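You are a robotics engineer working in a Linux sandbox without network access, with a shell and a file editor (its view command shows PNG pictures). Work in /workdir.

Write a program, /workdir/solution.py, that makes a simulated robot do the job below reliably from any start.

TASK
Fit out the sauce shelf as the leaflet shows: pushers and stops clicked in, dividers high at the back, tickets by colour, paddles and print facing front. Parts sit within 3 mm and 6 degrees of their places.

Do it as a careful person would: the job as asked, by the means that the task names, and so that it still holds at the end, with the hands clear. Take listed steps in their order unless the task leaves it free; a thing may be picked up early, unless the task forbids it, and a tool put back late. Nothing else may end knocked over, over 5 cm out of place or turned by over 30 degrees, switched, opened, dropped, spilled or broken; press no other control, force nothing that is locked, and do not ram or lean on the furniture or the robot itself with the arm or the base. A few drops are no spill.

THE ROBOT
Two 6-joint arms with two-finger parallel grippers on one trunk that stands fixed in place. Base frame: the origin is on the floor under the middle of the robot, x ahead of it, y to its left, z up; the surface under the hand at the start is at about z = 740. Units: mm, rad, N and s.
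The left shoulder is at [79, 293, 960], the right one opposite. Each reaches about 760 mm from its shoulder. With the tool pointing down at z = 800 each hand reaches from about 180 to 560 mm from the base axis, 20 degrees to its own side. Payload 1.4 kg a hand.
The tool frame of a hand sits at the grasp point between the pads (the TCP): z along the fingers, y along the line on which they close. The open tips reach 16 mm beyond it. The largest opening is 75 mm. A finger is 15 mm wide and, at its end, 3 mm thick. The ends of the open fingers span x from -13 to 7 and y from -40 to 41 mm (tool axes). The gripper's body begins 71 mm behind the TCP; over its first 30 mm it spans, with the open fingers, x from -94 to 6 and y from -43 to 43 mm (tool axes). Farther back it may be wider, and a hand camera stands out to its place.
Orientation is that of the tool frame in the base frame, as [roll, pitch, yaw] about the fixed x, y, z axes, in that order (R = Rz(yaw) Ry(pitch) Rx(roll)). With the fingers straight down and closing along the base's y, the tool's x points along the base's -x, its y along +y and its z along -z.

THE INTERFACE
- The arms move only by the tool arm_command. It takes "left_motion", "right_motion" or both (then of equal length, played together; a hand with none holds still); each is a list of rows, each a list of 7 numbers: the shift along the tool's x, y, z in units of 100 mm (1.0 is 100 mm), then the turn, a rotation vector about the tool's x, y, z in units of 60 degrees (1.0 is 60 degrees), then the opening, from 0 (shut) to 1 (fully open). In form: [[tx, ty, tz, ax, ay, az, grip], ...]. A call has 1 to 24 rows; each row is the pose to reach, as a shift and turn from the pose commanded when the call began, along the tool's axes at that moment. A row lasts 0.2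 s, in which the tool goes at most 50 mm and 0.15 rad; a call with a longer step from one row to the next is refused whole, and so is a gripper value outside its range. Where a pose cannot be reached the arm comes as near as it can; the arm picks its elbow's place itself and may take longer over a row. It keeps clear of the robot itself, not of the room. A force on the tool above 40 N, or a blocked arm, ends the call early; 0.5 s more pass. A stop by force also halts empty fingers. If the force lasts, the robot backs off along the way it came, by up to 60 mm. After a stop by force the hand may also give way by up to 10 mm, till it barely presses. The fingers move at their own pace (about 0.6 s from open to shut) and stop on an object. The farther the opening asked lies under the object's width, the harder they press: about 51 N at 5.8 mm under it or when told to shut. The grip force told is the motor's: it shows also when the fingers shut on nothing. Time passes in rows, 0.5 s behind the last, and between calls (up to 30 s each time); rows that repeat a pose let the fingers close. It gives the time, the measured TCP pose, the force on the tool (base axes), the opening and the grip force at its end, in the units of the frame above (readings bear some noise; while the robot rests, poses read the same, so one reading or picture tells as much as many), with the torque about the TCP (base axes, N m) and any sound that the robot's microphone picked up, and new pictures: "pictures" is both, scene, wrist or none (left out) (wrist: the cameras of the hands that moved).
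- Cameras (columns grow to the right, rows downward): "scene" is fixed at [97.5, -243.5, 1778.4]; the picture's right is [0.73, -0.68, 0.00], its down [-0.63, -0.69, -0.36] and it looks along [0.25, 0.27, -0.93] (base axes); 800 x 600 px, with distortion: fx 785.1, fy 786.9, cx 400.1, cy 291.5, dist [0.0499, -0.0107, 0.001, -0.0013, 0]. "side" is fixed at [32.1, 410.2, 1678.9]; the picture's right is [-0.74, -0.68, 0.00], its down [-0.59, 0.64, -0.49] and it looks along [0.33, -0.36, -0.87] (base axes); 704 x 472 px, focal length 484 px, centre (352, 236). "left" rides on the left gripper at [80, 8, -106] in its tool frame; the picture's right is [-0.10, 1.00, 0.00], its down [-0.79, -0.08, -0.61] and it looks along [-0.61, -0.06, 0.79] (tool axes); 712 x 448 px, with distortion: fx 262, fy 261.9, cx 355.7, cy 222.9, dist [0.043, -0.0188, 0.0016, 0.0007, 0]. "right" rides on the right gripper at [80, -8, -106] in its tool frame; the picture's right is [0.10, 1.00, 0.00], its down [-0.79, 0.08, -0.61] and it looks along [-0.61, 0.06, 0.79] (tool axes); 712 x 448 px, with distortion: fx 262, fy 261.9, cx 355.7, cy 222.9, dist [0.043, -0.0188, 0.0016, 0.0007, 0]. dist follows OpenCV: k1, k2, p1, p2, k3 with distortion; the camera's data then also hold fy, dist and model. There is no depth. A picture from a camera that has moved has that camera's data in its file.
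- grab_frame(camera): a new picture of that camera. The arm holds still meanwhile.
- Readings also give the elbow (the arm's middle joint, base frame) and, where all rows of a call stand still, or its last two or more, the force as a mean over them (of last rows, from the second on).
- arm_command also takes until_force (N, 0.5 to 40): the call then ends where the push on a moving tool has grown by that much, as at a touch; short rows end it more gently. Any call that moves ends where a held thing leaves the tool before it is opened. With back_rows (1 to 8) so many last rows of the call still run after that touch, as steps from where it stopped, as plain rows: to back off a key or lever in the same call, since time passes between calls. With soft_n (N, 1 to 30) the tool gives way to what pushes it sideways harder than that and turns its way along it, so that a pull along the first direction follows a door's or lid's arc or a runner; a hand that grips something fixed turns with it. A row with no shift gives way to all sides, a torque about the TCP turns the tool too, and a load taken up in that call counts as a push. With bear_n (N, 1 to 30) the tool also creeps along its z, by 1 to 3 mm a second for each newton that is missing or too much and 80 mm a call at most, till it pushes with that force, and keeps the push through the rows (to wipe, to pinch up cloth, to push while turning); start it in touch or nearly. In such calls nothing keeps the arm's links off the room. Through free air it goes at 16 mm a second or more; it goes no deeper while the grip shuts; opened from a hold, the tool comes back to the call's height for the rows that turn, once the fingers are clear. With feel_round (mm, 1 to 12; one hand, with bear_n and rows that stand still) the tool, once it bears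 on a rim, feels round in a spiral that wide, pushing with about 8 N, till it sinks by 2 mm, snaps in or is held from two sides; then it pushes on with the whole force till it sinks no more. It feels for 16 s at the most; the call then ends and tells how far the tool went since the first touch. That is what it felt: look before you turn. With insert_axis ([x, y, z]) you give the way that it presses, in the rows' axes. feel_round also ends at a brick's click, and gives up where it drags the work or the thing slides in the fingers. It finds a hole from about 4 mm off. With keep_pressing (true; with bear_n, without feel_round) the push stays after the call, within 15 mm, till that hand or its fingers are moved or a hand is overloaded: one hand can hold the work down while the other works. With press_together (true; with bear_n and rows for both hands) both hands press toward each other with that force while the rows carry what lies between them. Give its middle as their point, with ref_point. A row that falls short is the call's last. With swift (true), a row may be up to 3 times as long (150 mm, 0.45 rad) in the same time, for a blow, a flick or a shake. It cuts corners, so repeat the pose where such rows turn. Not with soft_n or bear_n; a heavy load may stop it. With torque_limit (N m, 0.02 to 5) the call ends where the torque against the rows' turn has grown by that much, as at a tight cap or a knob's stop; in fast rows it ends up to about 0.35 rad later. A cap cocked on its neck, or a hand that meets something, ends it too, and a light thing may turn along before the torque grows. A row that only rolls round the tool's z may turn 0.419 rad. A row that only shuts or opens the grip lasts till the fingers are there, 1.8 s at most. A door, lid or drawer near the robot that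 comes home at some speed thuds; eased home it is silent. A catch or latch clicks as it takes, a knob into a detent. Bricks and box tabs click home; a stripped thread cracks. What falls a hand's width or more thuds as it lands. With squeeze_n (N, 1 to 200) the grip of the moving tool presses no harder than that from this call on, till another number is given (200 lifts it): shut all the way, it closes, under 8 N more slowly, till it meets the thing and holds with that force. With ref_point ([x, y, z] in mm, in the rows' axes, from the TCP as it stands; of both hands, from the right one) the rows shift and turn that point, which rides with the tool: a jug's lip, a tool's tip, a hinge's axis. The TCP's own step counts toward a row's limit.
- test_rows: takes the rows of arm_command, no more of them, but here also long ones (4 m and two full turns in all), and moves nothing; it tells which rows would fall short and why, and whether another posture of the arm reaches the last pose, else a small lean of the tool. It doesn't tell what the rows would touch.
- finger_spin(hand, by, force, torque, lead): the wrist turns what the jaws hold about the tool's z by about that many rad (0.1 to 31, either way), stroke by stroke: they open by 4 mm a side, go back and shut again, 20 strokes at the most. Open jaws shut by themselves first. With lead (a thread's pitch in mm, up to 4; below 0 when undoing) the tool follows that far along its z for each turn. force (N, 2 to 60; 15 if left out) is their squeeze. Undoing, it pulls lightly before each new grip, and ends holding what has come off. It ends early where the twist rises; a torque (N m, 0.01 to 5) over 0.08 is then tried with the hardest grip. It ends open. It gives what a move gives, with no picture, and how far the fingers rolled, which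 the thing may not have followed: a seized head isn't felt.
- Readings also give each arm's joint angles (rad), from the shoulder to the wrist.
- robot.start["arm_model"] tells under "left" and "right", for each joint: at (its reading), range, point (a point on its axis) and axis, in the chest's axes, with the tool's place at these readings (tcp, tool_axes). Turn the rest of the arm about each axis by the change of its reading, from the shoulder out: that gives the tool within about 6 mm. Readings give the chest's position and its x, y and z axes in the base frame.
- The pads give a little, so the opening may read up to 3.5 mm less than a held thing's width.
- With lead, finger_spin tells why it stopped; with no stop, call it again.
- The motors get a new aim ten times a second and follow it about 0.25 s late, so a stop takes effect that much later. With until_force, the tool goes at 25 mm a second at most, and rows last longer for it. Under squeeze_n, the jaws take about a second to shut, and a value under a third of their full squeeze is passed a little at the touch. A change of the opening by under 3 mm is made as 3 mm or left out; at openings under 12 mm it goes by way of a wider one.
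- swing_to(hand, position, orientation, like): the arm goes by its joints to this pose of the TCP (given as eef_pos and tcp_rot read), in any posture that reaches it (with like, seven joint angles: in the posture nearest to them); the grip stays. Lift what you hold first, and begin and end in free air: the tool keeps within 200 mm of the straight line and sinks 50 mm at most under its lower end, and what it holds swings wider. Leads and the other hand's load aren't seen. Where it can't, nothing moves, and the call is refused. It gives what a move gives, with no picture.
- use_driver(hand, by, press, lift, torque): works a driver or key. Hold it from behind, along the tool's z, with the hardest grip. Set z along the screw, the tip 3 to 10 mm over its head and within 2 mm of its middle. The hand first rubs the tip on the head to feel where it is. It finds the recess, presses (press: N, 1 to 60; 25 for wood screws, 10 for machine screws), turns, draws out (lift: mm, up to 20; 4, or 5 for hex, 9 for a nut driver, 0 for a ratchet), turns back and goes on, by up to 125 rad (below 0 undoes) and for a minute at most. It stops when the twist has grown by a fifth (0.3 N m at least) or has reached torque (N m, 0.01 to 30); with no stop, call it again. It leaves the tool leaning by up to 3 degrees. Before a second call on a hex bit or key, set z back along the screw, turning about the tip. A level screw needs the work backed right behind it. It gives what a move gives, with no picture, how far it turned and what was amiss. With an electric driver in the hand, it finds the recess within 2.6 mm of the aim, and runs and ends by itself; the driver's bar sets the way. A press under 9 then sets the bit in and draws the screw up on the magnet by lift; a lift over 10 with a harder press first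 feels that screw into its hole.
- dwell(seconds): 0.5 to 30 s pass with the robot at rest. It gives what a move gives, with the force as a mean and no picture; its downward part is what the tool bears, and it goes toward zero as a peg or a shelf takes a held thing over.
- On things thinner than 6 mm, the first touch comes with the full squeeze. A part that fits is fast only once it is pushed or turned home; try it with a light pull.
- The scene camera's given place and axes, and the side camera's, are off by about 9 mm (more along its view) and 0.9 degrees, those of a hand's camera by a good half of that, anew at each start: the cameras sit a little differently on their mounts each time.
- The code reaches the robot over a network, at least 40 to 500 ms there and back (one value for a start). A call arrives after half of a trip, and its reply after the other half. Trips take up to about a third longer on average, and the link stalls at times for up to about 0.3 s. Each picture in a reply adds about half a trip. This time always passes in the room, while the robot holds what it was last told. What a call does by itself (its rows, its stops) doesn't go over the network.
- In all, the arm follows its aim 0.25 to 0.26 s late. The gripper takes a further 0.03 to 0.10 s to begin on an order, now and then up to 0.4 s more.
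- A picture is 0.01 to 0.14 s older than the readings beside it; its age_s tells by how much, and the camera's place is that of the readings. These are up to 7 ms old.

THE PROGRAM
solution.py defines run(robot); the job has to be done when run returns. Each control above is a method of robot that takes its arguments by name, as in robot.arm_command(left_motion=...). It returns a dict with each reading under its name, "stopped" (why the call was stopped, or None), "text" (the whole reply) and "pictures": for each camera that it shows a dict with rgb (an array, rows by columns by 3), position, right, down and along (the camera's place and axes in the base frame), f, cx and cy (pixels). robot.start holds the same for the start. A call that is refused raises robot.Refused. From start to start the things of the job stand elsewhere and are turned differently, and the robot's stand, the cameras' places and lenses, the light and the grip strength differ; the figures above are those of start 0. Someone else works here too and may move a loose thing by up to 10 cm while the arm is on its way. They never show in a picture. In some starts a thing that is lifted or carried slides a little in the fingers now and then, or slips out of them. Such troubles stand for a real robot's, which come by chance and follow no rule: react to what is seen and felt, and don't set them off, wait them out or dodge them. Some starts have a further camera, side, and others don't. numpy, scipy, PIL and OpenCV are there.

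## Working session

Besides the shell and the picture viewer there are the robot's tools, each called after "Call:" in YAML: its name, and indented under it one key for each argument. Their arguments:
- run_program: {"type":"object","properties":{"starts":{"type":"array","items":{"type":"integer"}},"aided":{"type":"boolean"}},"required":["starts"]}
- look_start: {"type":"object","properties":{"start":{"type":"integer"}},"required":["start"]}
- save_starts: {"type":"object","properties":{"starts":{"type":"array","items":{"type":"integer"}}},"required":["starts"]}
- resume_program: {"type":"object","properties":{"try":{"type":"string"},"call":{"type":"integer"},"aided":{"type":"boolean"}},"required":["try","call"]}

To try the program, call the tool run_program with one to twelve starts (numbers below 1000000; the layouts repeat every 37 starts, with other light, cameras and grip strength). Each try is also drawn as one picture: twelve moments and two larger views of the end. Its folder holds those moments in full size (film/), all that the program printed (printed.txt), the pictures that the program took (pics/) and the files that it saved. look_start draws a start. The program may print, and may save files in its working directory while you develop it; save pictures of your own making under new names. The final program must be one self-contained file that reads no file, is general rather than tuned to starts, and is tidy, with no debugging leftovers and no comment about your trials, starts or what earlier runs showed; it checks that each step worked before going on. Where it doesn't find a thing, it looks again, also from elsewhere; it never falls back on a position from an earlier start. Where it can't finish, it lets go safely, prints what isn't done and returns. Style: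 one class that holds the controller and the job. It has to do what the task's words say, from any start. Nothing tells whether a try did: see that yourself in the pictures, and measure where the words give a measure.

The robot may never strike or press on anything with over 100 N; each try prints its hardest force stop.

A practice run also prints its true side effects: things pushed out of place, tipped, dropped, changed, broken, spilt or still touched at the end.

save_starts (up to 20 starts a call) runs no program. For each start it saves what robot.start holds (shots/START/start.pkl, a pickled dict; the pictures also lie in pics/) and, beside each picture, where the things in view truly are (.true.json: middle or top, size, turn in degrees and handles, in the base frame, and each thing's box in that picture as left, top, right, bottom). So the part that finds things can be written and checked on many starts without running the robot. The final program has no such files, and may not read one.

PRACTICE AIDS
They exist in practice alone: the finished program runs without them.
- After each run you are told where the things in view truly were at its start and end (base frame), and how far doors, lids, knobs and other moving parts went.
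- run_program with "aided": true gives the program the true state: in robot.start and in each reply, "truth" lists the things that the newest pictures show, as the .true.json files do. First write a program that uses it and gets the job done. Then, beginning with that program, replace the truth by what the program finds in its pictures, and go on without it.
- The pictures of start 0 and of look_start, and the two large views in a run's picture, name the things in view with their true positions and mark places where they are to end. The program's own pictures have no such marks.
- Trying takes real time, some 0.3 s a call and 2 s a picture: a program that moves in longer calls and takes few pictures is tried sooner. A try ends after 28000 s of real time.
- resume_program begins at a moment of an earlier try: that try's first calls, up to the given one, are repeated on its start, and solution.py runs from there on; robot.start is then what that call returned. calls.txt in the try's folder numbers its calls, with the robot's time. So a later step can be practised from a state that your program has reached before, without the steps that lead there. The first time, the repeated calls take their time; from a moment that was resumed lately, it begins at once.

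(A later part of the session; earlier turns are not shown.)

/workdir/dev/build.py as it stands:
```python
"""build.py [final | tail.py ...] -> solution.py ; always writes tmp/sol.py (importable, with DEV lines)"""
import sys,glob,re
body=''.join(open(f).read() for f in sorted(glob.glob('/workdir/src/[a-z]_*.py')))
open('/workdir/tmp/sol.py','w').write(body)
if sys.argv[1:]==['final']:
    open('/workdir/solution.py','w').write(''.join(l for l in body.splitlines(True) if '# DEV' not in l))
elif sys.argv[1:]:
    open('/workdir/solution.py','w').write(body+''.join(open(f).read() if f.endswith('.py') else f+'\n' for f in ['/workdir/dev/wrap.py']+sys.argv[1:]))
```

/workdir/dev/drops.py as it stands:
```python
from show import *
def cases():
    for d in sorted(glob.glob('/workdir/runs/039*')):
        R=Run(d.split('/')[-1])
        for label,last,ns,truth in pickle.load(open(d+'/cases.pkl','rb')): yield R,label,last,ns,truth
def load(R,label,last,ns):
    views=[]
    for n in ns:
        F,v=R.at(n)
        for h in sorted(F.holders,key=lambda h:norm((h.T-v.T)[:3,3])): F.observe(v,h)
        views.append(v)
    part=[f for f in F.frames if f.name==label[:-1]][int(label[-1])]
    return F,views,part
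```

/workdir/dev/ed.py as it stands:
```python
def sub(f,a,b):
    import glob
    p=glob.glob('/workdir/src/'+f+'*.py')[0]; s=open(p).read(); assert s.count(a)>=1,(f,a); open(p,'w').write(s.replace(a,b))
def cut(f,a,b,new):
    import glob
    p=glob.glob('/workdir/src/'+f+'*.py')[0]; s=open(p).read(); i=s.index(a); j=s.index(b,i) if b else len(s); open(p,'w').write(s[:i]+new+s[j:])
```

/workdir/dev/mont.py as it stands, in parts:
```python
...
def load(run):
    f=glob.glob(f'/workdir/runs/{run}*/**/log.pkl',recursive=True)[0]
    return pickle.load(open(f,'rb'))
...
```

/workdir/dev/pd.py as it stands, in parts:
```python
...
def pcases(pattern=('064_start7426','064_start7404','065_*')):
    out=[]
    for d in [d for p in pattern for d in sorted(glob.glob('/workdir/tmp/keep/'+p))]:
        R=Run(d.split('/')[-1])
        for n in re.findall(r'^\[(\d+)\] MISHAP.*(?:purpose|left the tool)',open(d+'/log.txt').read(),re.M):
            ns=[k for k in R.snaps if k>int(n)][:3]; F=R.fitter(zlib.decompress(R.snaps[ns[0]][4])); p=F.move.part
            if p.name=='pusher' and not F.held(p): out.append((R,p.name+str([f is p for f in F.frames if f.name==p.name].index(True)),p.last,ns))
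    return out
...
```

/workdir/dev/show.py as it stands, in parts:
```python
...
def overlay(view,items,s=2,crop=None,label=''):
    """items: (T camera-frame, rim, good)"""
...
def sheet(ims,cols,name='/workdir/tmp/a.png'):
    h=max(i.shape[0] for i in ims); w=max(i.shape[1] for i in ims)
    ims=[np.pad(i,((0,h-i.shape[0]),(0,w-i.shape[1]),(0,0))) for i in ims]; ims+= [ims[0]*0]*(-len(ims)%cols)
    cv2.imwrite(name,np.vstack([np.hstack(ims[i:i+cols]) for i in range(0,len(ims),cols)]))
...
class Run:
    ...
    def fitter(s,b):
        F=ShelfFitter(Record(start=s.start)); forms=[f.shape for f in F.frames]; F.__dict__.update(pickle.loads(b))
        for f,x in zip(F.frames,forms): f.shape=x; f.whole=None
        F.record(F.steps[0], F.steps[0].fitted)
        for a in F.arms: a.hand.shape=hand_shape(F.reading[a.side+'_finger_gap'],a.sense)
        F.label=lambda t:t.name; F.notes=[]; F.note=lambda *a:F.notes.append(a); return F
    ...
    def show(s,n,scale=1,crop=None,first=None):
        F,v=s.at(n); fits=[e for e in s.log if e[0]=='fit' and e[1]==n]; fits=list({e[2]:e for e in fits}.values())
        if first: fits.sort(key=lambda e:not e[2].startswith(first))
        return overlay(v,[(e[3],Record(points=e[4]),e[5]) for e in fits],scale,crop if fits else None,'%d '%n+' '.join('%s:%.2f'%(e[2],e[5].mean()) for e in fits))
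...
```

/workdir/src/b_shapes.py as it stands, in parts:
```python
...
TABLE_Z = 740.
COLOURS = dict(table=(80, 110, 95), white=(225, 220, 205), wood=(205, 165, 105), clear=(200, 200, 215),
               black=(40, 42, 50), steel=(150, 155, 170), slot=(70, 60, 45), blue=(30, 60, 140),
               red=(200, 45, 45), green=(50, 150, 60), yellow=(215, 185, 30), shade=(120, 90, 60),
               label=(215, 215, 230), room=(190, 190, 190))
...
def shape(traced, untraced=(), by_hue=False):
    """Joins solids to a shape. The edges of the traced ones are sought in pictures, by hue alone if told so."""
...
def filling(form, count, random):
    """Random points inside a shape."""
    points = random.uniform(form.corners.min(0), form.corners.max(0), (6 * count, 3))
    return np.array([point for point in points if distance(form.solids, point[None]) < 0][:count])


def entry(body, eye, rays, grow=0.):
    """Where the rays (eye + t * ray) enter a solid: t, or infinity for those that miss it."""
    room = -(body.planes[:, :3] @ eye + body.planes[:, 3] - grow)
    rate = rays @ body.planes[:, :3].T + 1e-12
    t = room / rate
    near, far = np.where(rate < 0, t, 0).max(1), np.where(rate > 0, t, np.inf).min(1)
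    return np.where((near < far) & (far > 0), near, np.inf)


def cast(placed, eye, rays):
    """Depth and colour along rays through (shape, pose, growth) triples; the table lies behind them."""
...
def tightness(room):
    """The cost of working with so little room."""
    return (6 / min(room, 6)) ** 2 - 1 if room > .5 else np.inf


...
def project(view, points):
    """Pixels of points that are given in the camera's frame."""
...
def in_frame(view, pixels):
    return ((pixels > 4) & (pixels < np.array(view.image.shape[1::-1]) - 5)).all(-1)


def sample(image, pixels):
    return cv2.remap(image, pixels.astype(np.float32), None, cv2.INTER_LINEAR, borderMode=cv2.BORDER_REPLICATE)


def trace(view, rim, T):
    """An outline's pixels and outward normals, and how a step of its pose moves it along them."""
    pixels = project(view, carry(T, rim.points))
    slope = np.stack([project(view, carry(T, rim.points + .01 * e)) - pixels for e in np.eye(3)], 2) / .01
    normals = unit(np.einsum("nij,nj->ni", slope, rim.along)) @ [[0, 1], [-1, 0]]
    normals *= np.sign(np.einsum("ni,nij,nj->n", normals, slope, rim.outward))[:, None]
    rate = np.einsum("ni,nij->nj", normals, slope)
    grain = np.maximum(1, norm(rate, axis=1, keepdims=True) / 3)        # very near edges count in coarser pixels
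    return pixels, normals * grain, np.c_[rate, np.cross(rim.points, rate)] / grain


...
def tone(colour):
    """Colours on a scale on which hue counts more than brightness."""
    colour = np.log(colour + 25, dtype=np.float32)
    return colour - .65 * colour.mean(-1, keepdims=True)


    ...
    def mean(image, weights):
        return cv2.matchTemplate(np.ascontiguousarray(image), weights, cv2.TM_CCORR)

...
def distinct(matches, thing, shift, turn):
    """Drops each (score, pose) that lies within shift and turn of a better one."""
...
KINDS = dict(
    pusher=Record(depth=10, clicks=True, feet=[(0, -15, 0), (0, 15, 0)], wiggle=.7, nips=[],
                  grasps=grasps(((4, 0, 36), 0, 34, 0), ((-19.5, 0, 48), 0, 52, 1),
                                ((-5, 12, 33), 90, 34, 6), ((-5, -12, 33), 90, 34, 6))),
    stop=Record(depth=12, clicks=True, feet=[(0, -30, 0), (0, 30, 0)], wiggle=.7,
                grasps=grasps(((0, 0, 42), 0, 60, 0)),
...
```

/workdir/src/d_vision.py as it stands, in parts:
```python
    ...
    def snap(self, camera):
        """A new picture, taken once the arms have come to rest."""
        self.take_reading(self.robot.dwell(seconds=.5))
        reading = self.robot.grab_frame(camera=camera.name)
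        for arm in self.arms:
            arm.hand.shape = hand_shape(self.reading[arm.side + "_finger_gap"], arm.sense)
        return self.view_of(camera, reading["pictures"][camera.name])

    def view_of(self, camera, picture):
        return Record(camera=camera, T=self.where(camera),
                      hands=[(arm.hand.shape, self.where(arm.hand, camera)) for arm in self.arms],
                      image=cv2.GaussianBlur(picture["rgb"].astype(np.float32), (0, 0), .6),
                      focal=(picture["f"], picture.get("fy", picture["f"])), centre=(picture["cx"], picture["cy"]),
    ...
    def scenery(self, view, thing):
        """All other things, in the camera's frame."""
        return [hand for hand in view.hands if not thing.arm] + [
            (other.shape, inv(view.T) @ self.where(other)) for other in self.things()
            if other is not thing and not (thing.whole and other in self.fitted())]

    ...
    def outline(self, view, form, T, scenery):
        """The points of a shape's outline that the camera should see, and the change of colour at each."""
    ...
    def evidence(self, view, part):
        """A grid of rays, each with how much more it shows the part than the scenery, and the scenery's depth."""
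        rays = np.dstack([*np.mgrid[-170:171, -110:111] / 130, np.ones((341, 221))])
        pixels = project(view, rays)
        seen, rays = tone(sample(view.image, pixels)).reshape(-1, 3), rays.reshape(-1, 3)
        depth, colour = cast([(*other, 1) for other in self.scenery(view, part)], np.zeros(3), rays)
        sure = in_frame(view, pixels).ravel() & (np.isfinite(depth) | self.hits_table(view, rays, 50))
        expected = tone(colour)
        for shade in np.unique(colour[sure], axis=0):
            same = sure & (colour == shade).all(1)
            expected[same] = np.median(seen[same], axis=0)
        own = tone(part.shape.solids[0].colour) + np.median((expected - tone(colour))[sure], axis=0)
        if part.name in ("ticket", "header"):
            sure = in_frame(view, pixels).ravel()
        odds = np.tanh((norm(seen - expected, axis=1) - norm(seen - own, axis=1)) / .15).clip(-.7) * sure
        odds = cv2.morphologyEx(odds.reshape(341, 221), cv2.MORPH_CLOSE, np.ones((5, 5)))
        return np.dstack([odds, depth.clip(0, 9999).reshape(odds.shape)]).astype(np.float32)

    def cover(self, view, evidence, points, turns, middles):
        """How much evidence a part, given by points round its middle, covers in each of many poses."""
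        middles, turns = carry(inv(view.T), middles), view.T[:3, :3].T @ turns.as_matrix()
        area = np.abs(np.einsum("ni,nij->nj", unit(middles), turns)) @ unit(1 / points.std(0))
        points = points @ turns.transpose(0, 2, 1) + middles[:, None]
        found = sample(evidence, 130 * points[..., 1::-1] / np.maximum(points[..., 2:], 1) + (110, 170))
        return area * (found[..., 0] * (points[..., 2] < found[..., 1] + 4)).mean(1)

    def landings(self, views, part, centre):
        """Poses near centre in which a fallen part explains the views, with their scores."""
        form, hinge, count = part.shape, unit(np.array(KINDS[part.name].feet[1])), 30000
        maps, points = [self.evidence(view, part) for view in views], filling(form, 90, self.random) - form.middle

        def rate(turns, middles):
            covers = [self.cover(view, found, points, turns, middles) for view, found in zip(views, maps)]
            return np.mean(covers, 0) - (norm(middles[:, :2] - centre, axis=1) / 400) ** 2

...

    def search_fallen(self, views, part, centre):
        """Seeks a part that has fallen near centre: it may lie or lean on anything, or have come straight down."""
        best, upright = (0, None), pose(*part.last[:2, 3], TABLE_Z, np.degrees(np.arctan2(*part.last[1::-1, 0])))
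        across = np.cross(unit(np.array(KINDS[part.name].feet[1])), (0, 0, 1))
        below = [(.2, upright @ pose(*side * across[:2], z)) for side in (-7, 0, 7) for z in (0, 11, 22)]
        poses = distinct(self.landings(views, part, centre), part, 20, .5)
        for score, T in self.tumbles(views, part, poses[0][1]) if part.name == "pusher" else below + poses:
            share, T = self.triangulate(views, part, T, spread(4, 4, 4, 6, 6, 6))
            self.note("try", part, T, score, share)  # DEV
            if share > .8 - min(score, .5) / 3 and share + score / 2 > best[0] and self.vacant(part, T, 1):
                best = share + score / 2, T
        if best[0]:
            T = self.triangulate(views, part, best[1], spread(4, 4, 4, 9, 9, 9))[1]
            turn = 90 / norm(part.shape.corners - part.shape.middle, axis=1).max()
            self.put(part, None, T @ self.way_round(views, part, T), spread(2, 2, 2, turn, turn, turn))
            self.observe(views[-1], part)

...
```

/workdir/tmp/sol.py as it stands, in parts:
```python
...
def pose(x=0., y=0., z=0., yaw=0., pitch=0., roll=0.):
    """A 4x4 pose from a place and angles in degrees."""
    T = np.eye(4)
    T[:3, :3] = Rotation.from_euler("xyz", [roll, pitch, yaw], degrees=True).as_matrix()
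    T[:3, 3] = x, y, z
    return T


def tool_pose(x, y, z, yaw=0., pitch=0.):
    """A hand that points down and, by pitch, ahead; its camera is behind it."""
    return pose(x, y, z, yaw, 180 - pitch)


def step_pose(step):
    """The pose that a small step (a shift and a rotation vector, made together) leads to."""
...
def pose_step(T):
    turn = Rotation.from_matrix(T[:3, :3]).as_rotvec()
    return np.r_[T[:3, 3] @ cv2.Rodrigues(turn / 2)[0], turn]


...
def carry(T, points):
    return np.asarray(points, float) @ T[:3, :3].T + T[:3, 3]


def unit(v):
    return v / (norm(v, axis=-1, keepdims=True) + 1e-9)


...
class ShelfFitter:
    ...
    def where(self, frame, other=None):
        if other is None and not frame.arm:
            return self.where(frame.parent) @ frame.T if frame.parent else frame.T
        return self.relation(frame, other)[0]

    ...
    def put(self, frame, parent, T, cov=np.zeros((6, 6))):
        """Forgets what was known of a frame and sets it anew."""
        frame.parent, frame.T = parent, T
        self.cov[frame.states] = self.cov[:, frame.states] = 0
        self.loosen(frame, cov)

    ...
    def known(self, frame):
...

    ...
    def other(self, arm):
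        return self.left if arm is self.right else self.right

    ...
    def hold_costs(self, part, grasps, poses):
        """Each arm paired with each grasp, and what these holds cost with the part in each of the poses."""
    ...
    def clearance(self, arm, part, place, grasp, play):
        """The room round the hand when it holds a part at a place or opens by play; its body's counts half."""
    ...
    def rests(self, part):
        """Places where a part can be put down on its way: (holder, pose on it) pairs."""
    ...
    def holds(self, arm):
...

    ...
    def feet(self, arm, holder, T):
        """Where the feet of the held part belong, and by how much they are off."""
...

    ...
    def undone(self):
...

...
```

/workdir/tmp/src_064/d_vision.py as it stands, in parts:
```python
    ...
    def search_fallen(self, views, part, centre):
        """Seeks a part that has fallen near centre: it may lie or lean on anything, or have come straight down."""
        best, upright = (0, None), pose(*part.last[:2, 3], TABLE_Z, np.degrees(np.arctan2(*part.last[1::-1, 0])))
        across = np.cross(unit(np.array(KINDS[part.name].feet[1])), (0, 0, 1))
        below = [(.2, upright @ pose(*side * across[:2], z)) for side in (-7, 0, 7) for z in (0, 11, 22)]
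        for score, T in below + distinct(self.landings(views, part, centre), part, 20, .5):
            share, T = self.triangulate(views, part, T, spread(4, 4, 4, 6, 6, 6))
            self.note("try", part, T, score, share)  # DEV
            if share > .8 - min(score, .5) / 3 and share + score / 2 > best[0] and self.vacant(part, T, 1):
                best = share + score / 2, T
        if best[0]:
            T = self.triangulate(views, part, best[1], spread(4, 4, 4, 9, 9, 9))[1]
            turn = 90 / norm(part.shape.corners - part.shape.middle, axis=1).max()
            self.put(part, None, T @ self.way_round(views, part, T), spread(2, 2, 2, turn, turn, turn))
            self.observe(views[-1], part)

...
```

View /workdir/tmp/a.png

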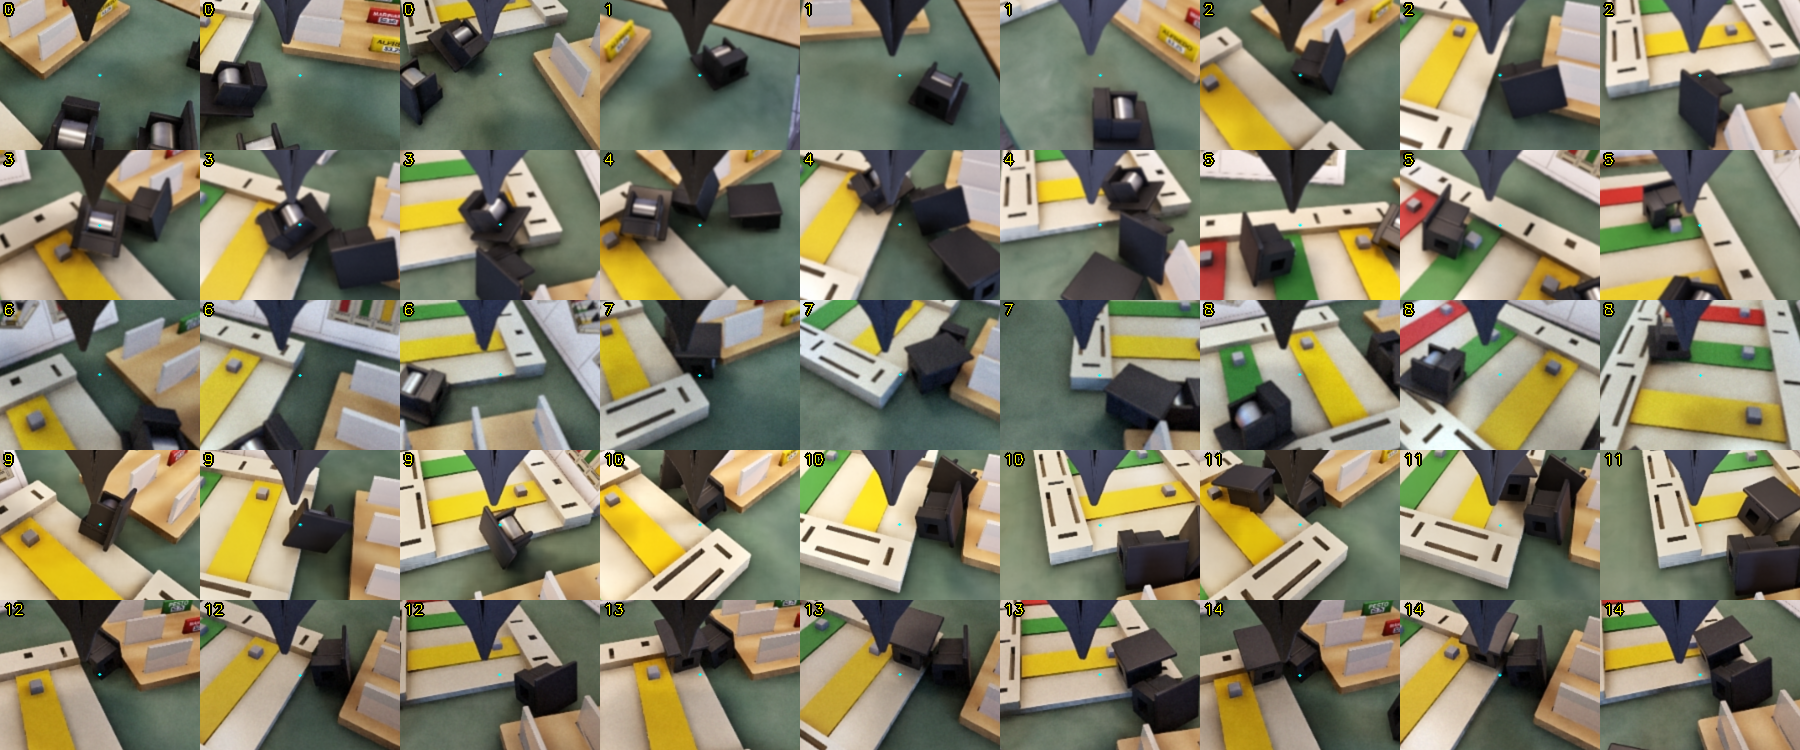

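View /workdir/tmp/b.png

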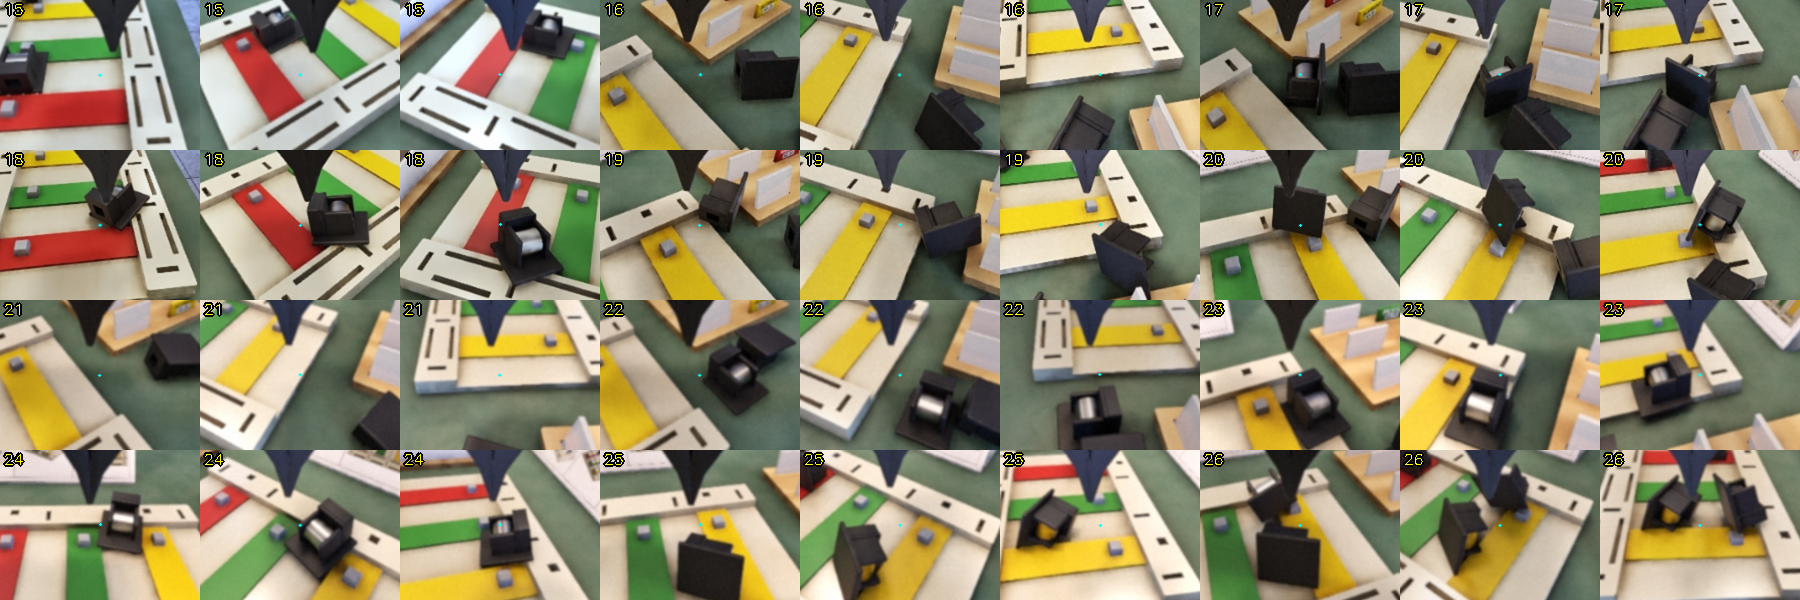

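```bash
cd /workdir && export OMP_NUM_THREADS=1 && cp tmp/src_064/d_vision.py tmp/src_064/b_shapes.py src/ && cat > tmp/e1.py <<'E'
import sys; sys.path.insert(0,'dev')
from ed import *
sub('b_','''def entry(''','''def contours(form, ways, count):
    """A shape's outline as seen along each of the ways: points round its middle, and their outward directions."""
    found = []
    for way in ways:
        eye, outward = form.middle - 260 * way, np.cross(form.along, way)
        outward *= np.sign((outward * form.faces.sum(1)).sum(1, keepdims=True))
        free = np.isinf(cast([(form, np.eye(4), .1)], eye, form.points + .4 * unit(outward) - eye)[0])
        length = np.cumsum(free * norm(outward, axis=1))
        some = np.searchsorted(length, (np.arange(count) + .5) / count * length[-1])
        found.append([form.points[some] - form.middle, unit(outward[some])])
    return np.array(found)


def entry(''')
cut('d_','    def landings(self','    def search_fallen(self','''    def evolve(self, form, rate, turns, middles, cells):
        """Improves the best pose of each cell by ever smaller random steps: (score, pose) pairs, the best first."""
        order, points = np.argsort(-rate(turns, middles)), filling(form, 90, self.random)
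        kept = np.resize(order[np.sort(np.unique(cells[order], axis=0, return_index=True)[1])], 80)
        levers = 1.7 * np.sqrt(points.var(0).sum() - points.var(0))
        for number, scale in enumerate(np.geomspace(6, .7, 24)):
            steps = self.random.normal(0, scale, (2400, 6)) * (np.arange(2400) % 30 > 0)[:, None]
            if number == 6:                 # the worst poses make way for the best ones, turned over
                kept[-24:] = np.tile(kept[:8], 3)
                steps[-720:, 3:] += np.diag(np.pi * levers).repeat(240, 0)
            turns = turns[kept.repeat(30)] * Rotation.from_rotvec(steps[:, 3:] / levers)
            middles = middles[kept.repeat(30)] + steps[:, :3]
            scores = rate(turns, middles)
            kept = scores.reshape(80, 30).argmax(1) + 30 * np.arange(80)
            kept = kept[np.argsort(-scores[kept])]
        return [(scores[k], pose(*middles[k]) @ step_pose(np.r_[0, 0, 0, turns[k].as_rotvec()]) @ pose(*-form.middle))
                for k in kept]

    def landings(self, views, part, centre):
        """Poses near centre in which a fallen plate explains the views, with their scores."""
        form, hinge, count = part.shape, unit(np.array(KINDS[part.name].feet[1])), 30000
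        maps, points = [self.evidence(view, part) for view in views], filling(form, 90, self.random) - form.middle

        def rate(turns, middles):
            covers = [self.cover(view, found, points, turns, middles) for view, found in zip(views, maps)]
            return np.mean(covers, 0) - (norm(middles[:, :2] - centre, axis=1) / 400) ** 2

        wild = self.random.uniform(0, 1, (count, 1)) ** 2
        turns = (Rotation.from_rotvec(self.random.normal(0, (.3, .3, 2), (count, 3)) * wild)
                 * Rotation.from_matrix(part.last[:3, :3])
                 * Rotation.from_rotvec(self.random.normal(0, 1.2, (count, 1)) * hinge))
        middles = np.r_[centre, 0] + self.random.normal(size=(count, 3)) * (25 + 75 * wild)
        middles[:, 2] = TABLE_Z + self.random.uniform(0, 25, count) - (turns.as_matrix()[:, 2] @ points.T).min(1)
        return self.evolve(form, rate, turns, middles, np.c_[middles[:, :2] // 25, turns.as_matrix()[:, 2, 2].round()])

    def tumbles(self, views, part, centre):
        """Poses near centre in which a fallen pusher, turned any way, has the dark outline that the views show."""
        ways = unit(self.random.normal(size=(400, 3)))
        rims, maps = contours(part.shape, ways, 40), [self.evidence(view, part) for view in views]
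        lights = [cv2.GaussianBlur(np.log(view.image.max(2).clip(30, 110)), (0, 0), 2) for view in views]

        def rate(turns, middles):
            score = -(norm(middles[:, :2] - centre, axis=1) / 600) ** 2
            for view, evidence, light in zip(views, maps, lights):
                at, R = carry(inv(view.T), middles), view.T[:3, :3].T @ turns.as_matrix()
                rim = rims[(np.einsum("ni,nij->nj", at, R) @ ways.T).argmax(1)] @ R.transpose(0, 2, 1)[:, None]
                inner, outer = (at[:, None] + rim[:, 0] + side * rim[:, 1] for side in (-3, 2))
                found = sample(evidence, 130 * inner[..., 1::-1] / np.maximum(inner[..., 2:], 1) + (110, 170))
                edge = np.tanh(2 * (sample(light, project(view, outer)) - sample(light, project(view, inner))))
                score += np.where(inner[..., 2] < found[..., 1] + 4, .7 * edge + .3 * found[..., 0], .2).mean(1) / 3
            return score

        middles = np.r_[centre, TABLE_Z + 30] + self.random.normal(0, (70, 70, 9), (30000, 3))
        turns = Rotation.from_quat(self.random.normal(size=(30000, 4)))
        middles = middles[np.argsort(-rate(turns, middles))[:50].repeat(600)] + self.random.normal(0, 3, (30000, 3))
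        return self.evolve(part.shape, rate, turns, middles, turns.as_rotvec() // .6)

''')
sub('d_','''        for score, T in below + distinct(self.landings(views, part, centre), part, 20, .5):
''','''        poses = (self.tumbles if part.name == "pusher" else self.landings)(views, part, centre)
        for score, T in below + distinct(poses, part, 20, .5):
''')
E
python tmp/e1.py; python dev/build.py; cat > dev/pt.py <<'E'
"""pt.py a|b|N.. : search_fallen on dropped pushers"""
from pd import *
arg=sys.argv[1:]; ims=[]
for k,(R,label,last,ns) in enumerate(pcases(*[os.environ['P'].split()] if 'P' in os.environ else ())):
    if not (str(k) in arg or 'ab'[k%2] in arg): continue
    F,views,part=load(R,label,last,ns); part.last=last; part.T=None; F.notes.clear(); t=time.time(); F.random=np.random.default_rng(int(os.environ.get('S',0)))
    F.search_fallen(views,part,carry(last,part.shape.middle)[:2]); tries=[x[2:] for x in F.notes if x[0]=='try'][9:]
    r=max(range(len(tries)),key=lambda i:tries[i][1]/2+tries[i][2]); b=tries[r]; T=b[0] if part.T is None else part.T
    o=max([x for x in tries if norm(pose_step(inv(b[0])@x[0])[3:])>.3],key=lambda x:x[1]/2+x[2])
    print('%2d rank %d %.2f %.2f  next %.2f %.2f'%(k,r,*b[1:],*o[1:]),carry(T,part.shape.middle).round().astype(int),T[2,:3],'%.0fs'%(time.time()-t),'' if part.T is not None else 'MISS',flush=True)
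    pickle.dump(T,open('/workdir/tmp/pt_%d.pkl'%k,'wb'))
    ims+=[overlay(v,[(inv(v.T)@T,F.outline(v,part.shape,inv(v.T)@T,[]),None)],1.4,(150,140),str(k)) for v in views]
sheet(ims,9,'/workdir/tmp/%s.png'%('b' if 'b' in arg else 'a'))
E
(python dev/pt.py a > tmp/o1 2>&1 & python dev/pt.py b > tmp/o2 2>&1; wait); sort -n tmp/o1 tmp/o2
```

```text
 0 rank 0 0.71 0.82  next 0.61 0.48 [ 405 -210  763] [ 0.85 -0.    0.52] 5s 
 1 rank 0 0.77 0.96  next 0.60 0.59 [ 370 -415  755] [ 1.    0.   -0.04] 5s 
 2 rank 0 0.71 0.94  next 0.54 0.45 [ 489 -237  766] [-0.25  0.92  0.31] 5s 
 3 rank 0 0.60 0.81  next 0.51 0.55 [ 491 -171  775] [ 0.83 -0.11  0.54] 5s 
 4 rank 0 0.58 0.80  next 0.56 0.46 [ 425 -290  762] [-0.98  0.01 -0.18] 5s 
 5 rank 0 0.66 0.88  next 0.53 0.56 [493 -17 773] [-0.15 -0.99 -0.01] 5s 
 6 rank 0 0.68 0.72  next 0.61 0.56 [ 415 -157  762] [0.98 0.18 0.12] 5s 
 7 rank 0 0.57 0.57  next 0.53 0.35 [ 396 -167  765] [-0.99 -0.14  0.09] 5s MISS
 8 rank 0 0.69 0.73  next 0.51 0.52 [395  -3 773] [ 0.98 -0.16  0.11] 5s 
 9 rank 0 0.63 0.80  next 0.52 0.47 [ 447 -257  768] [0.08 0.32 0.95] 6s 
10 rank 0 0.60 0.60  next 0.58 0.49 [ 421 -274  758] [0.94 0.33 0.08] 6s MISS
11 rank 0 0.56 0.56  next 0.55 0.47 [ 423 -274  758] [0.93 0.33 0.15] 6s MISS
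12 rank 0 0.63 0.78  next 0.57 0.50 [ 550 -101  763] [-0.25  0.97  0.  ] 6s 
13 rank 1 0.46 0.60  next 0.47 0.52 [539 -50 775] [ 0.86 -0.49 -0.11] 5s MISS
14 rank 6 0.45 0.62  next 0.45 0.56 [ 539 -102  759] [ 0.9   0.32 -0.3 ] 6s MISS
15 rank 0 0.64 0.89  next 0.58 0.56 [505 125 766] [0.99 0.   0.11] 5s 
16 rank 0 0.77 0.87  next 0.59 0.59 [ 431 -263  762] [-0.25  0.97  0.  ] 5s 
17 rank 0 0.70 0.84  next 0.55 0.49 [ 474 -223  762] [-0.01 -0.    1.  ] 5s 
18 rank 0 0.78 0.90  next 0.61 0.56 [410   9 772] [0.97 0.17 0.18] 5s 
19 rank 0 0.64 0.81  next 0.55 0.42 [ 515 -211  771] [0.06 0.95 0.29] 5s 
20 rank 0 0.79 0.91  next 0.59 0.75 [ 542 -120  786] [-0.27  0.96  0.04] 5s 
21 rank 0 0.54 0.52  next 0.51 0.44 [ 429 -243  757] [ 0.24 -0.95 -0.22] 5s MISS
22 rank 0 0.54 0.92  next 0.52 0.65 [ 411 -207  755] [1.   0.01 0.01] 5s 
23 rank 0 0.71 0.76  next 0.62 0.46 [ 494 -132  765] [1.   0.03 0.03] 5s 
24 rank 0 0.66 0.89  next 0.59 0.64 [531 -45 773] [ 0.97  0.15 -0.2 ] 6s 
25 rank 0 0.76 0.92  next 0.52 0.66 [444 -47 773] [-0.26  0.96  0.07] 6s 
26 rank 0 0.61 0.88  next 0.47 0.62 [444 -47 774] [-0.26  0.96  0.09] 5s MISS
```

```bash
cd /workdir && export OMP_NUM_THREADS=1 && sed -i 's/,1.4,(150,140),str(k))/,1.6,(190,170),str(k))/; s/^sheet(ims,9/sheet(ims,6/' dev/pt.py && python dev/pt.py 7 10 13 14 21 26 6 8 > /dev/null
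```

```text
(no output)
```

View /workdir/tmp/a.png

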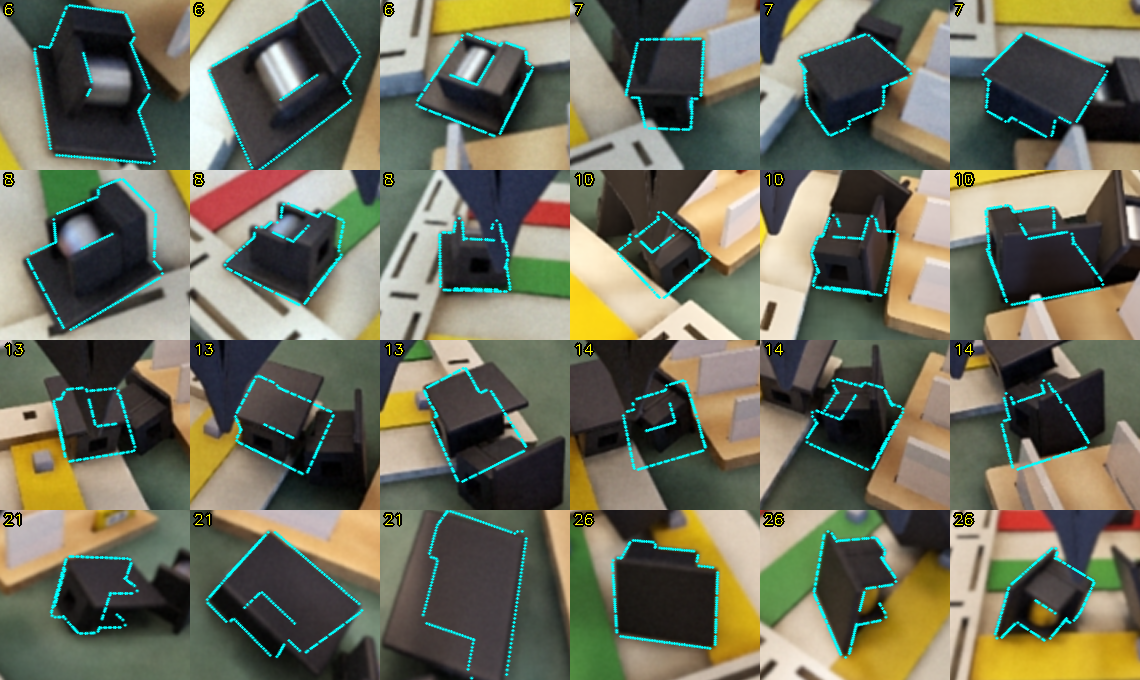

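```bash
cd /workdir && export OMP_NUM_THREADS=1 && cat > tmp/e1.py <<'E'
import sys; sys.path.insert(0,'dev')
from ed import *
cut('d_','    def tumbles(self','    def search_fallen(self','''    def shading(self, view, part):
        """A grid of rays, each with its brightness, whether the scenery is black there, and the scenery's depth."""
        depth, colour = cast([(*other, 2) for other in self.scenery(view, part)], np.zeros(3), RAYS.reshape(-1, 3))
        pixels = project(view, RAYS)
        light = cv2.GaussianBlur(np.log(sample(view.image, pixels).max(2).clip(30, 110)), (0, 0), 1)
        blind = (colour == COLOURS["black"]).all(1) | ~in_frame(view, pixels).ravel()
        return np.c_[light.ravel(), blind, depth.clip(0, 9999)].reshape(RAYS.shape).astype(np.float32)

    def tumbles(self, views, part, centre):
        """Poses near centre in which a fallen pusher, turned any way, has the dark outline that the views show."""
        ways = unit(self.random.normal(size=(400, 3)))
        rims, maps = contours(part.shape, ways, 40), [self.shading(view, part) for view in views]
        taken = [carry(self.where(other), other.shape.middle) for other in self.pushers if self.known(other)]

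        def rate(turns, middles):
            score = -(norm(middles[:, :2] - centre, axis=1) / 600) ** 2
            score -= sum(norm(middles - middle, axis=1) < 30 for middle in taken)
            for view, found in zip(views, maps):
                at, R = carry(inv(view.T), middles), view.T[:3, :3].T @ turns.as_matrix()
                rim = rims[(np.einsum("ni,nij->nj", at, R) @ ways.T).argmax(1)] @ R.transpose(0, 2, 1)[:, None]
                points = at[:, None] + rim[:, 0]
                inner, outer = (along_rays(found, points + side * rim[:, 1]) for side in (-3, 2))
                blind = np.maximum(outer[..., 1], points[..., 2] > outer[..., 2] + 15)
                score += (np.tanh(2 * (outer - inner)[..., 0]) * (1 - blind) + .3 * blind).mean(1) / len(views)
            return score

        middles = np.r_[centre, TABLE_Z + 30] + self.random.normal(0, (70, 70, 9), (30000, 3))
        turns = Rotation.from_quat(self.random.normal(size=(30000, 4)))
        middles = middles[np.argsort(-rate(turns, middles))[:50].repeat(600)] + self.random.normal(0, 3, (30000, 3))
        return self.evolve(part.shape, rate, turns, middles, turns.as_rotvec() // .6)

''')
sub('d_','''        rays = np.dstack([*np.mgrid[-170:171, -110:111] / 130, np.ones((341, 221))])
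        pixels = project(view, rays)
        seen, rays = tone(sample(view.image, pixels)).reshape(-1, 3), rays.reshape(-1, 3)
''','''        pixels = project(view, RAYS)
        seen, rays = tone(sample(view.image, pixels)).reshape(-1, 3), RAYS.reshape(-1, 3)
''')
sub('d_','odds.reshape(341, 221)','odds.reshape(RAYS.shape[:2])')
sub('d_','''sample(evidence, 130 * points[..., 1::-1] / np.maximum(points[..., 2:], 1) + (110, 170))''','along_rays(evidence, points)')
sub('b_','''def trace(''','''def along_rays(grid, points):
    """What a grid with an entry for each of the RAYS has toward points in the camera's frame."""
    return sample(grid, 130 * points[..., 1::-1] / np.maximum(points[..., 2:], 1) + (110, 170))


def trace(''')
sub('b_','''pictures

def project(''','''pictures

RAYS = np.dstack([*np.mgrid[-170:171, -110:111] / 130, np.ones((341, 221))])


def project(''')
E
python tmp/e1.py; python dev/build.py; (python dev/pt.py a > tmp/o1 2>&1 & python dev/pt.py b > tmp/o2 2>&1; wait); sort -n tmp/o1 tmp/o2
```

```text
 0 rank 0 0.61 0.81  next 0.52 0.47 [ 405 -210  763] [0.85 0.   0.52] 3s 
 1 rank 0 0.69 0.96  next 0.54 0.69 [ 370 -415  755] [ 1.    0.   -0.04] 3s 
 2 rank 0 0.60 0.94  next 0.43 0.64 [ 489 -237  766] [-0.25  0.92  0.31] 3s 
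 3 rank 0 0.53 0.81  next 0.45 0.46 [ 492 -171  775] [ 0.83 -0.12  0.54] 3s 
 4 rank 1 0.43 0.58  next 0.42 0.56 [ 490 -172  776] [ 0.94 -0.1   0.33] 3s MISS
 5 rank 0 0.60 0.88  next 0.51 0.56 [493 -17 773] [-0.15 -0.99 -0.01] 3s 
 6 rank 0 0.57 0.72  next 0.54 0.56 [ 415 -157  762] [0.98 0.18 0.12] 3s 
 7 rank 0 0.46 0.58  next 0.42 0.38 [ 396 -167  765] [-0.99 -0.14  0.09] 4s MISS
 8 rank 0 0.69 0.72  next 0.56 0.57 [395  -3 773] [ 0.98 -0.17  0.1 ] 3s 
 9 rank 0 0.49 0.80  next 0.44 0.49 [ 447 -257  768] [0.08 0.32 0.95] 3s 
10 rank 0 0.50 0.60  next 0.46 0.46 [ 421 -274  758] [0.93 0.35 0.09] 3s MISS
11 rank 0 0.51 0.94  next 0.45 0.55 [ 461 -221  775] [-0.98  0.13 -0.17] 3s 
12 rank 0 0.55 0.76  next 0.51 0.46 [ 550 -101  763] [-0.25  0.97  0.  ] 3s 
13 rank 0 0.44 0.83  next 0.42 0.65 [538 -49 778] [-0.97 -0.02  0.25] 3s 
14 rank 2 0.43 0.87  next 0.43 0.49 [541 -45 779] [-0.95 -0.01  0.31] 3s 
15 rank 0 0.56 0.90  next 0.47 0.62 [505 125 766] [0.99 0.01 0.11] 3s 
16 rank 0 0.69 0.87  next 0.55 0.54 [ 431 -263  762] [-0.25  0.97  0.  ] 3s 
17 rank 0 0.55 0.84  next 0.45 0.48 [ 474 -223  762] [-0.01 -0.    1.  ] 3s 
18 rank 0 0.73 0.90  next 0.60 0.55 [410   9 772] [0.97 0.17 0.18] 3s 
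19 rank 0 0.50 0.80  next 0.46 0.40 [ 515 -211  771] [0.06 0.95 0.29] 3s 
20 rank 0 0.71 0.91  next 0.54 0.67 [ 542 -120  786] [-0.27  0.96  0.04] 3s 
21 rank 1 0.44 0.84  next 0.40 0.44 [ 424 -244  764] [-0.98  0.02 -0.19] 3s 
22 rank 0 0.53 0.92  next 0.50 0.65 [ 411 -207  755] [1.   0.01 0.01] 3s 
23 rank 0 0.61 0.76  next 0.52 0.51 [ 494 -132  765] [1.   0.03 0.03] 4s 
24 rank 0 0.59 0.89  next 0.54 0.48 [531 -45 773] [ 0.97  0.15 -0.2 ] 3s 
25 rank 0 0.72 0.93  next 0.54 0.46 [444 -47 773] [-0.26  0.96  0.07] 3s 
26 rank 0 0.54 0.79  next 0.45 0.47 [519 -55 778] [ 0.24 -0.29  0.92] 3s 
```

```bash
cd /workdir && export OMP_NUM_THREADS=1 && cat > dev/pp.py <<'E'
"""pp.py a|b|N.. : plans for the dropped pushers found by pt.py"""
from pd import *
arg=sys.argv[1:]
for k,(R,label,last,ns) in enumerate(pcases(*[os.environ['P'].split()] if 'P' in os.environ else ())):
    if not (str(k) in arg or 'ab'[k%2] in arg): continue
    F=R.fitter(zlib.decompress(R.snaps[ns[-1]][4])); part=F.pushers[int(label[-1])]
    F.put(part,None,pickle.load(open('/workdir/tmp/pt_%d.pkl'%k,'rb'))); goal=F.undone()[0].goal; s='%2d %s'%(k,part.T[2,:3])
    for planner in (F.plan,F.plan_pick,F.plan_drag):
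        t=time.time(); m=planner(part,goal)
        s+=' | '+('%s %.0f w%d room %.1f z%s'%(m.arm.side,m.cost,m.grasp.width,F.clearance(m.arm,part,part.T,m.grasp,13),(part.T@m.grasp.T)[:3,2]) if m else 'NO')+' %.0fs'%(time.time()-t)
        if m: break
    print(s,flush=True)
E
(python dev/pp.py a > tmp/o1 2>&1 & python dev/pp.py b > tmp/o2 2>&1; wait); sort -n tmp/o1 tmp/o2; for S in 1 2; do export S; mkdir -p tmp/ptk; cp tmp/pt_*.pkl tmp/ptk/; (python dev/pt.py a > tmp/o1 2>&1 & python dev/pt.py b > tmp/o2 2>&1; wait); cp tmp/ptk/* tmp/; sort -n tmp/o1 tmp/o2 | awk '$5<0.75'; done
```

```text
 0 [0.85 0.   0.52] | right 12 w34 room 15.9 z[ 0.11 -0.21 -0.97] 0s
 1 [ 1.    0.   -0.04] | right 19 w34 room 12.1 z[ 0.17 -0.13 -0.98] 0s
 2 [-0.25  0.92  0.31] | NO 0s | NO 0s | NO 0s
 3 [ 0.83 -0.12  0.54] | right 12 w34 room 8.1 z[-0.06  0.23 -0.97] 0s
 4 [ 0.94 -0.1   0.33] | right 19 w34 room 5.5 z[ 0.42 -0.19 -0.89] 1s
 5 [-0.15 -0.99 -0.01] | right 48 w34 room 3.0 z[ 0.2   0.2  -0.96] 2s
 6 [0.98 0.18 0.12] | right 13 w34 room 9.0 z[ 0.68 -0.26 -0.69] 0s
 7 [-0.99 -0.14  0.09] | NO 1s | NO 0s | NO 0s
 8 [ 0.98 -0.17  0.1 ] | left 14 w34 room 3.9 z[ 0.08 -0.73 -0.68] 0s
 9 [0.08 0.32 0.95] | right 6 w34 room 8.1 z[ 0.24  0.38 -0.89] 0s
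10 [0.93 0.35 0.09] | right 77 w34 room 0.8 z[ 0.54 -0.36 -0.76] 2s
11 [-0.98  0.13 -0.17] | right 19 w52 room 10.9 z[ 0.26  0.25 -0.93] 1s
12 [-0.25  0.97  0.  ] | NO 0s | NO 0s | NO 0s
13 [-0.97 -0.02  0.25] | NO 0s | right 28 w52 room 7.0 z[ 0.38  0.03 -0.93] 6s
14 [-0.95 -0.01  0.31] | NO 0s | right 27 w52 room 8.7 z[ 0.43  0.03 -0.9 ] 6s
15 [0.99 0.01 0.11] | left 18 w34 room 6.5 z[ 0.01 -0.24 -0.97] 1s
16 [-0.25  0.97  0.  ] | right 47 w34 room 3.0 z[ 0.12  0.53 -0.84] 1s
17 [-0.01 -0.    1.  ] | right 7 w52 room 6.7 z[ 0.36  0.34 -0.87] 0s
18 [0.97 0.17 0.18] | right 12 w34 room 8.3 z[ 0.5   0.59 -0.64] 0s
19 [0.06 0.95 0.29] | NO 0s | right 45 w34 room 3.8 z[ 0.07 -0.   -1.  ] 5s
20 [-0.27  0.96  0.04] | right 25 w34 room 8.2 z[ 0.35  0.7  -0.62] 0s
21 [-0.98  0.02 -0.19] | right 24 w52 room 5.5 z[ 0.09  0.17 -0.98] 1s
22 [1.   0.01 0.01] | NO 1s | NO 0s | NO 0s
23 [1.   0.03 0.03] | right 15 w34 room 5.5 z[ 0.68  0.06 -0.73] 0s
24 [ 0.97  0.15 -0.2 ] | right 18 w34 room 6.2 z[ 0.46  0.03 -0.89] 0s
25 [-0.26  0.96  0.07] | right 44 w34 room 9.9 z[ 0.04  0.49 -0.87] 1s
26 [ 0.24 -0.29  0.92] | left 7 w52 room 10.6 z[ 0.64 -0.14 -0.76] 0s
 6 rank 0 0.59 0.72  next 0.54 0.55 [ 415 -157  762] [0.98 0.18 0.12] 3s 
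 7 rank 0 0.45 0.58  next 0.42 0.35 [ 396 -167  765] [-0.99 -0.14  0.09] 3s MISS
 8 rank 0 0.69 0.73  next 0.55 0.61 [395  -4 774] [ 0.98 -0.17  0.08] 3s 
10 rank 0 0.49 0.61  next 0.48 0.47 [ 421 -274  758] [0.94 0.33 0.1 ] 3s MISS
 4 rank 1 0.43 0.59  next 0.41 0.57 [ 490 -172  776] [ 0.94 -0.09  0.33] 3s MISS
 6 rank 0 0.58 0.66  next 0.53 0.55 [ 415 -157  762] [0.98 0.18 0.12] 4s 
 7 rank 0 0.45 0.58  next 0.45 0.50 [ 396 -167  765] [-0.99 -0.14  0.09] 3s MISS
 8 rank 0 0.71 0.73  next 0.57 0.61 [395  -4 774] [ 0.98 -0.18  0.08] 3s 
10 rank 0 0.50 0.60  next 0.46 0.47 [ 421 -274  758] [0.94 0.33 0.1 ] 3s MISS
17 rank 2 0.44 0.46  next 0.44 0.46 [ 474 -223  762] [-0. -0.  1.] 3s 
```

```bash
cd /workdir && export OMP_NUM_THREADS=1 && cat > tmp/q2.py <<'E'
import sys; sys.path.insert(0,'dev')
from pd import *
AX=dict(x=pose(yaw=90),y=pose(),z=pose(roll=90))
def G(places,axis,width): return [Record(T=pose(*p)@AX[axis]@tool_pose(0,0,0,turn,pitch)@pose(3,0,-3),width=width,cost=0,by_tips=False) for p in places for turn in (0,180) for pitch in np.arange(-180,180,7.5)]
S=lambda x,y,z:[(x,y,z),(x,-y,z)]
H={'x34':G(S(-5,12,33),'x',34),'x39':G(S(-2.5,11,8),'x',39),'z44':G(S(0,13,22),'z',44),'z58':G(S(-19.5,20,29),'z',58),'z58c':G([(-19.5,0,29)],'z',58),'x5':G(S(-19.5,22,54),'x',5),'y52c':G([(-21,0,29)],'y',52),'y34b':G([(8,0,10)],'y',34)}
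print('   ',*['%9s'%h for h in H])
for k,(R,label,last,ns) in enumerate(pcases()):
    if k not in (2,12,7,22,19,16,5,25,20,13,21,11): continue
    F=R.fitter(zlib.decompress(R.snaps[ns[-1]][4])); part=F.pushers[int(label[-1])]
    F.put(part,None,pickle.load(open('/workdir/tmp/pt_%d.pkl'%k,'rb'))); s='%3d'%k
    for name,gs in H.items():
        holds,(costs,)=F.hold_costs(part,gs,part.T[None]); best=(np.inf,0)
        for h in np.flatnonzero(np.isfinite(costs)):
            c=F.clearance(holds[h][0],part,part.T,holds[h][1],13); best=min(best,(costs[h]+tightness(c),c))
        s+=' %4.0f/%4.1f'%best
    print(s,len(F.rests(part)))
E
python tmp/q2.py
```

```text
          x34       x39       z44       z58      z58c        x5      y52c      y34b
  2  inf/-2.3  inf/-23.9   54/ 0.8  inf/-24.0  inf/-14.8  inf/ 0.0  inf/-6.1  inf/ 0.0 96
  5    4/ 3.0    1/ 4.9    2/ 8.9    0/13.8   63/ 0.8  inf/ 0.0  inf/ 0.0  inf/ 0.0 432
  7  inf/ 0.0  inf/ 0.0  inf/ 0.0    2/ 4.3    6/ 2.6  inf/ 0.0    0/ 7.3  inf/ 0.0 468
 11  inf/ 0.0  inf/ 0.0  inf/ 0.0    0/ 7.6    2/ 4.2  inf/ 0.0    0/15.9  inf/ 0.0 432
 12  inf/ 0.0    2/ 3.6  inf/-25.8    2/ 6.8   13/ 1.8  inf/ 0.0  inf/ 0.0  inf/ 0.0 144
 13  inf/ 0.0  inf/ 0.0  inf/ 0.0    0/10.3    0/16.1  inf/ 0.0    1/ 4.3  inf/ 0.0 144
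 16    3/ 3.0    0/ 8.2    0/11.1    0/17.8    0/11.3  inf/ 0.0  inf/ 0.0  inf/ 0.0 252
 19    0/ 7.9    1/ 5.2    0/11.1    0/10.2    4/ 2.8  inf/ 0.0  inf/ 0.0  inf/ 0.0 168
 20    1/12.8    1/ 9.0  inf/ 0.0    0/23.9    0/ 9.2  inf/ 0.0  inf/ 0.0  inf/ 0.0 468
 21  inf/ 0.0  inf/ 0.0  inf/ 0.0    2/ 4.0  inf/-15.1  inf/ 0.0    0/12.9  inf/-2.0 180
 22  inf/ 0.0  inf/ 0.0    0/ 8.3  inf/-29.9  inf/-28.6  inf/ 0.0  inf/-29.1  inf/-14.7 120
 25    0/ 9.9    0/ 9.3    1/15.2    0/18.4    0/ 6.1  inf/ 0.0  inf/-5.6  inf/ 0.0 252
```

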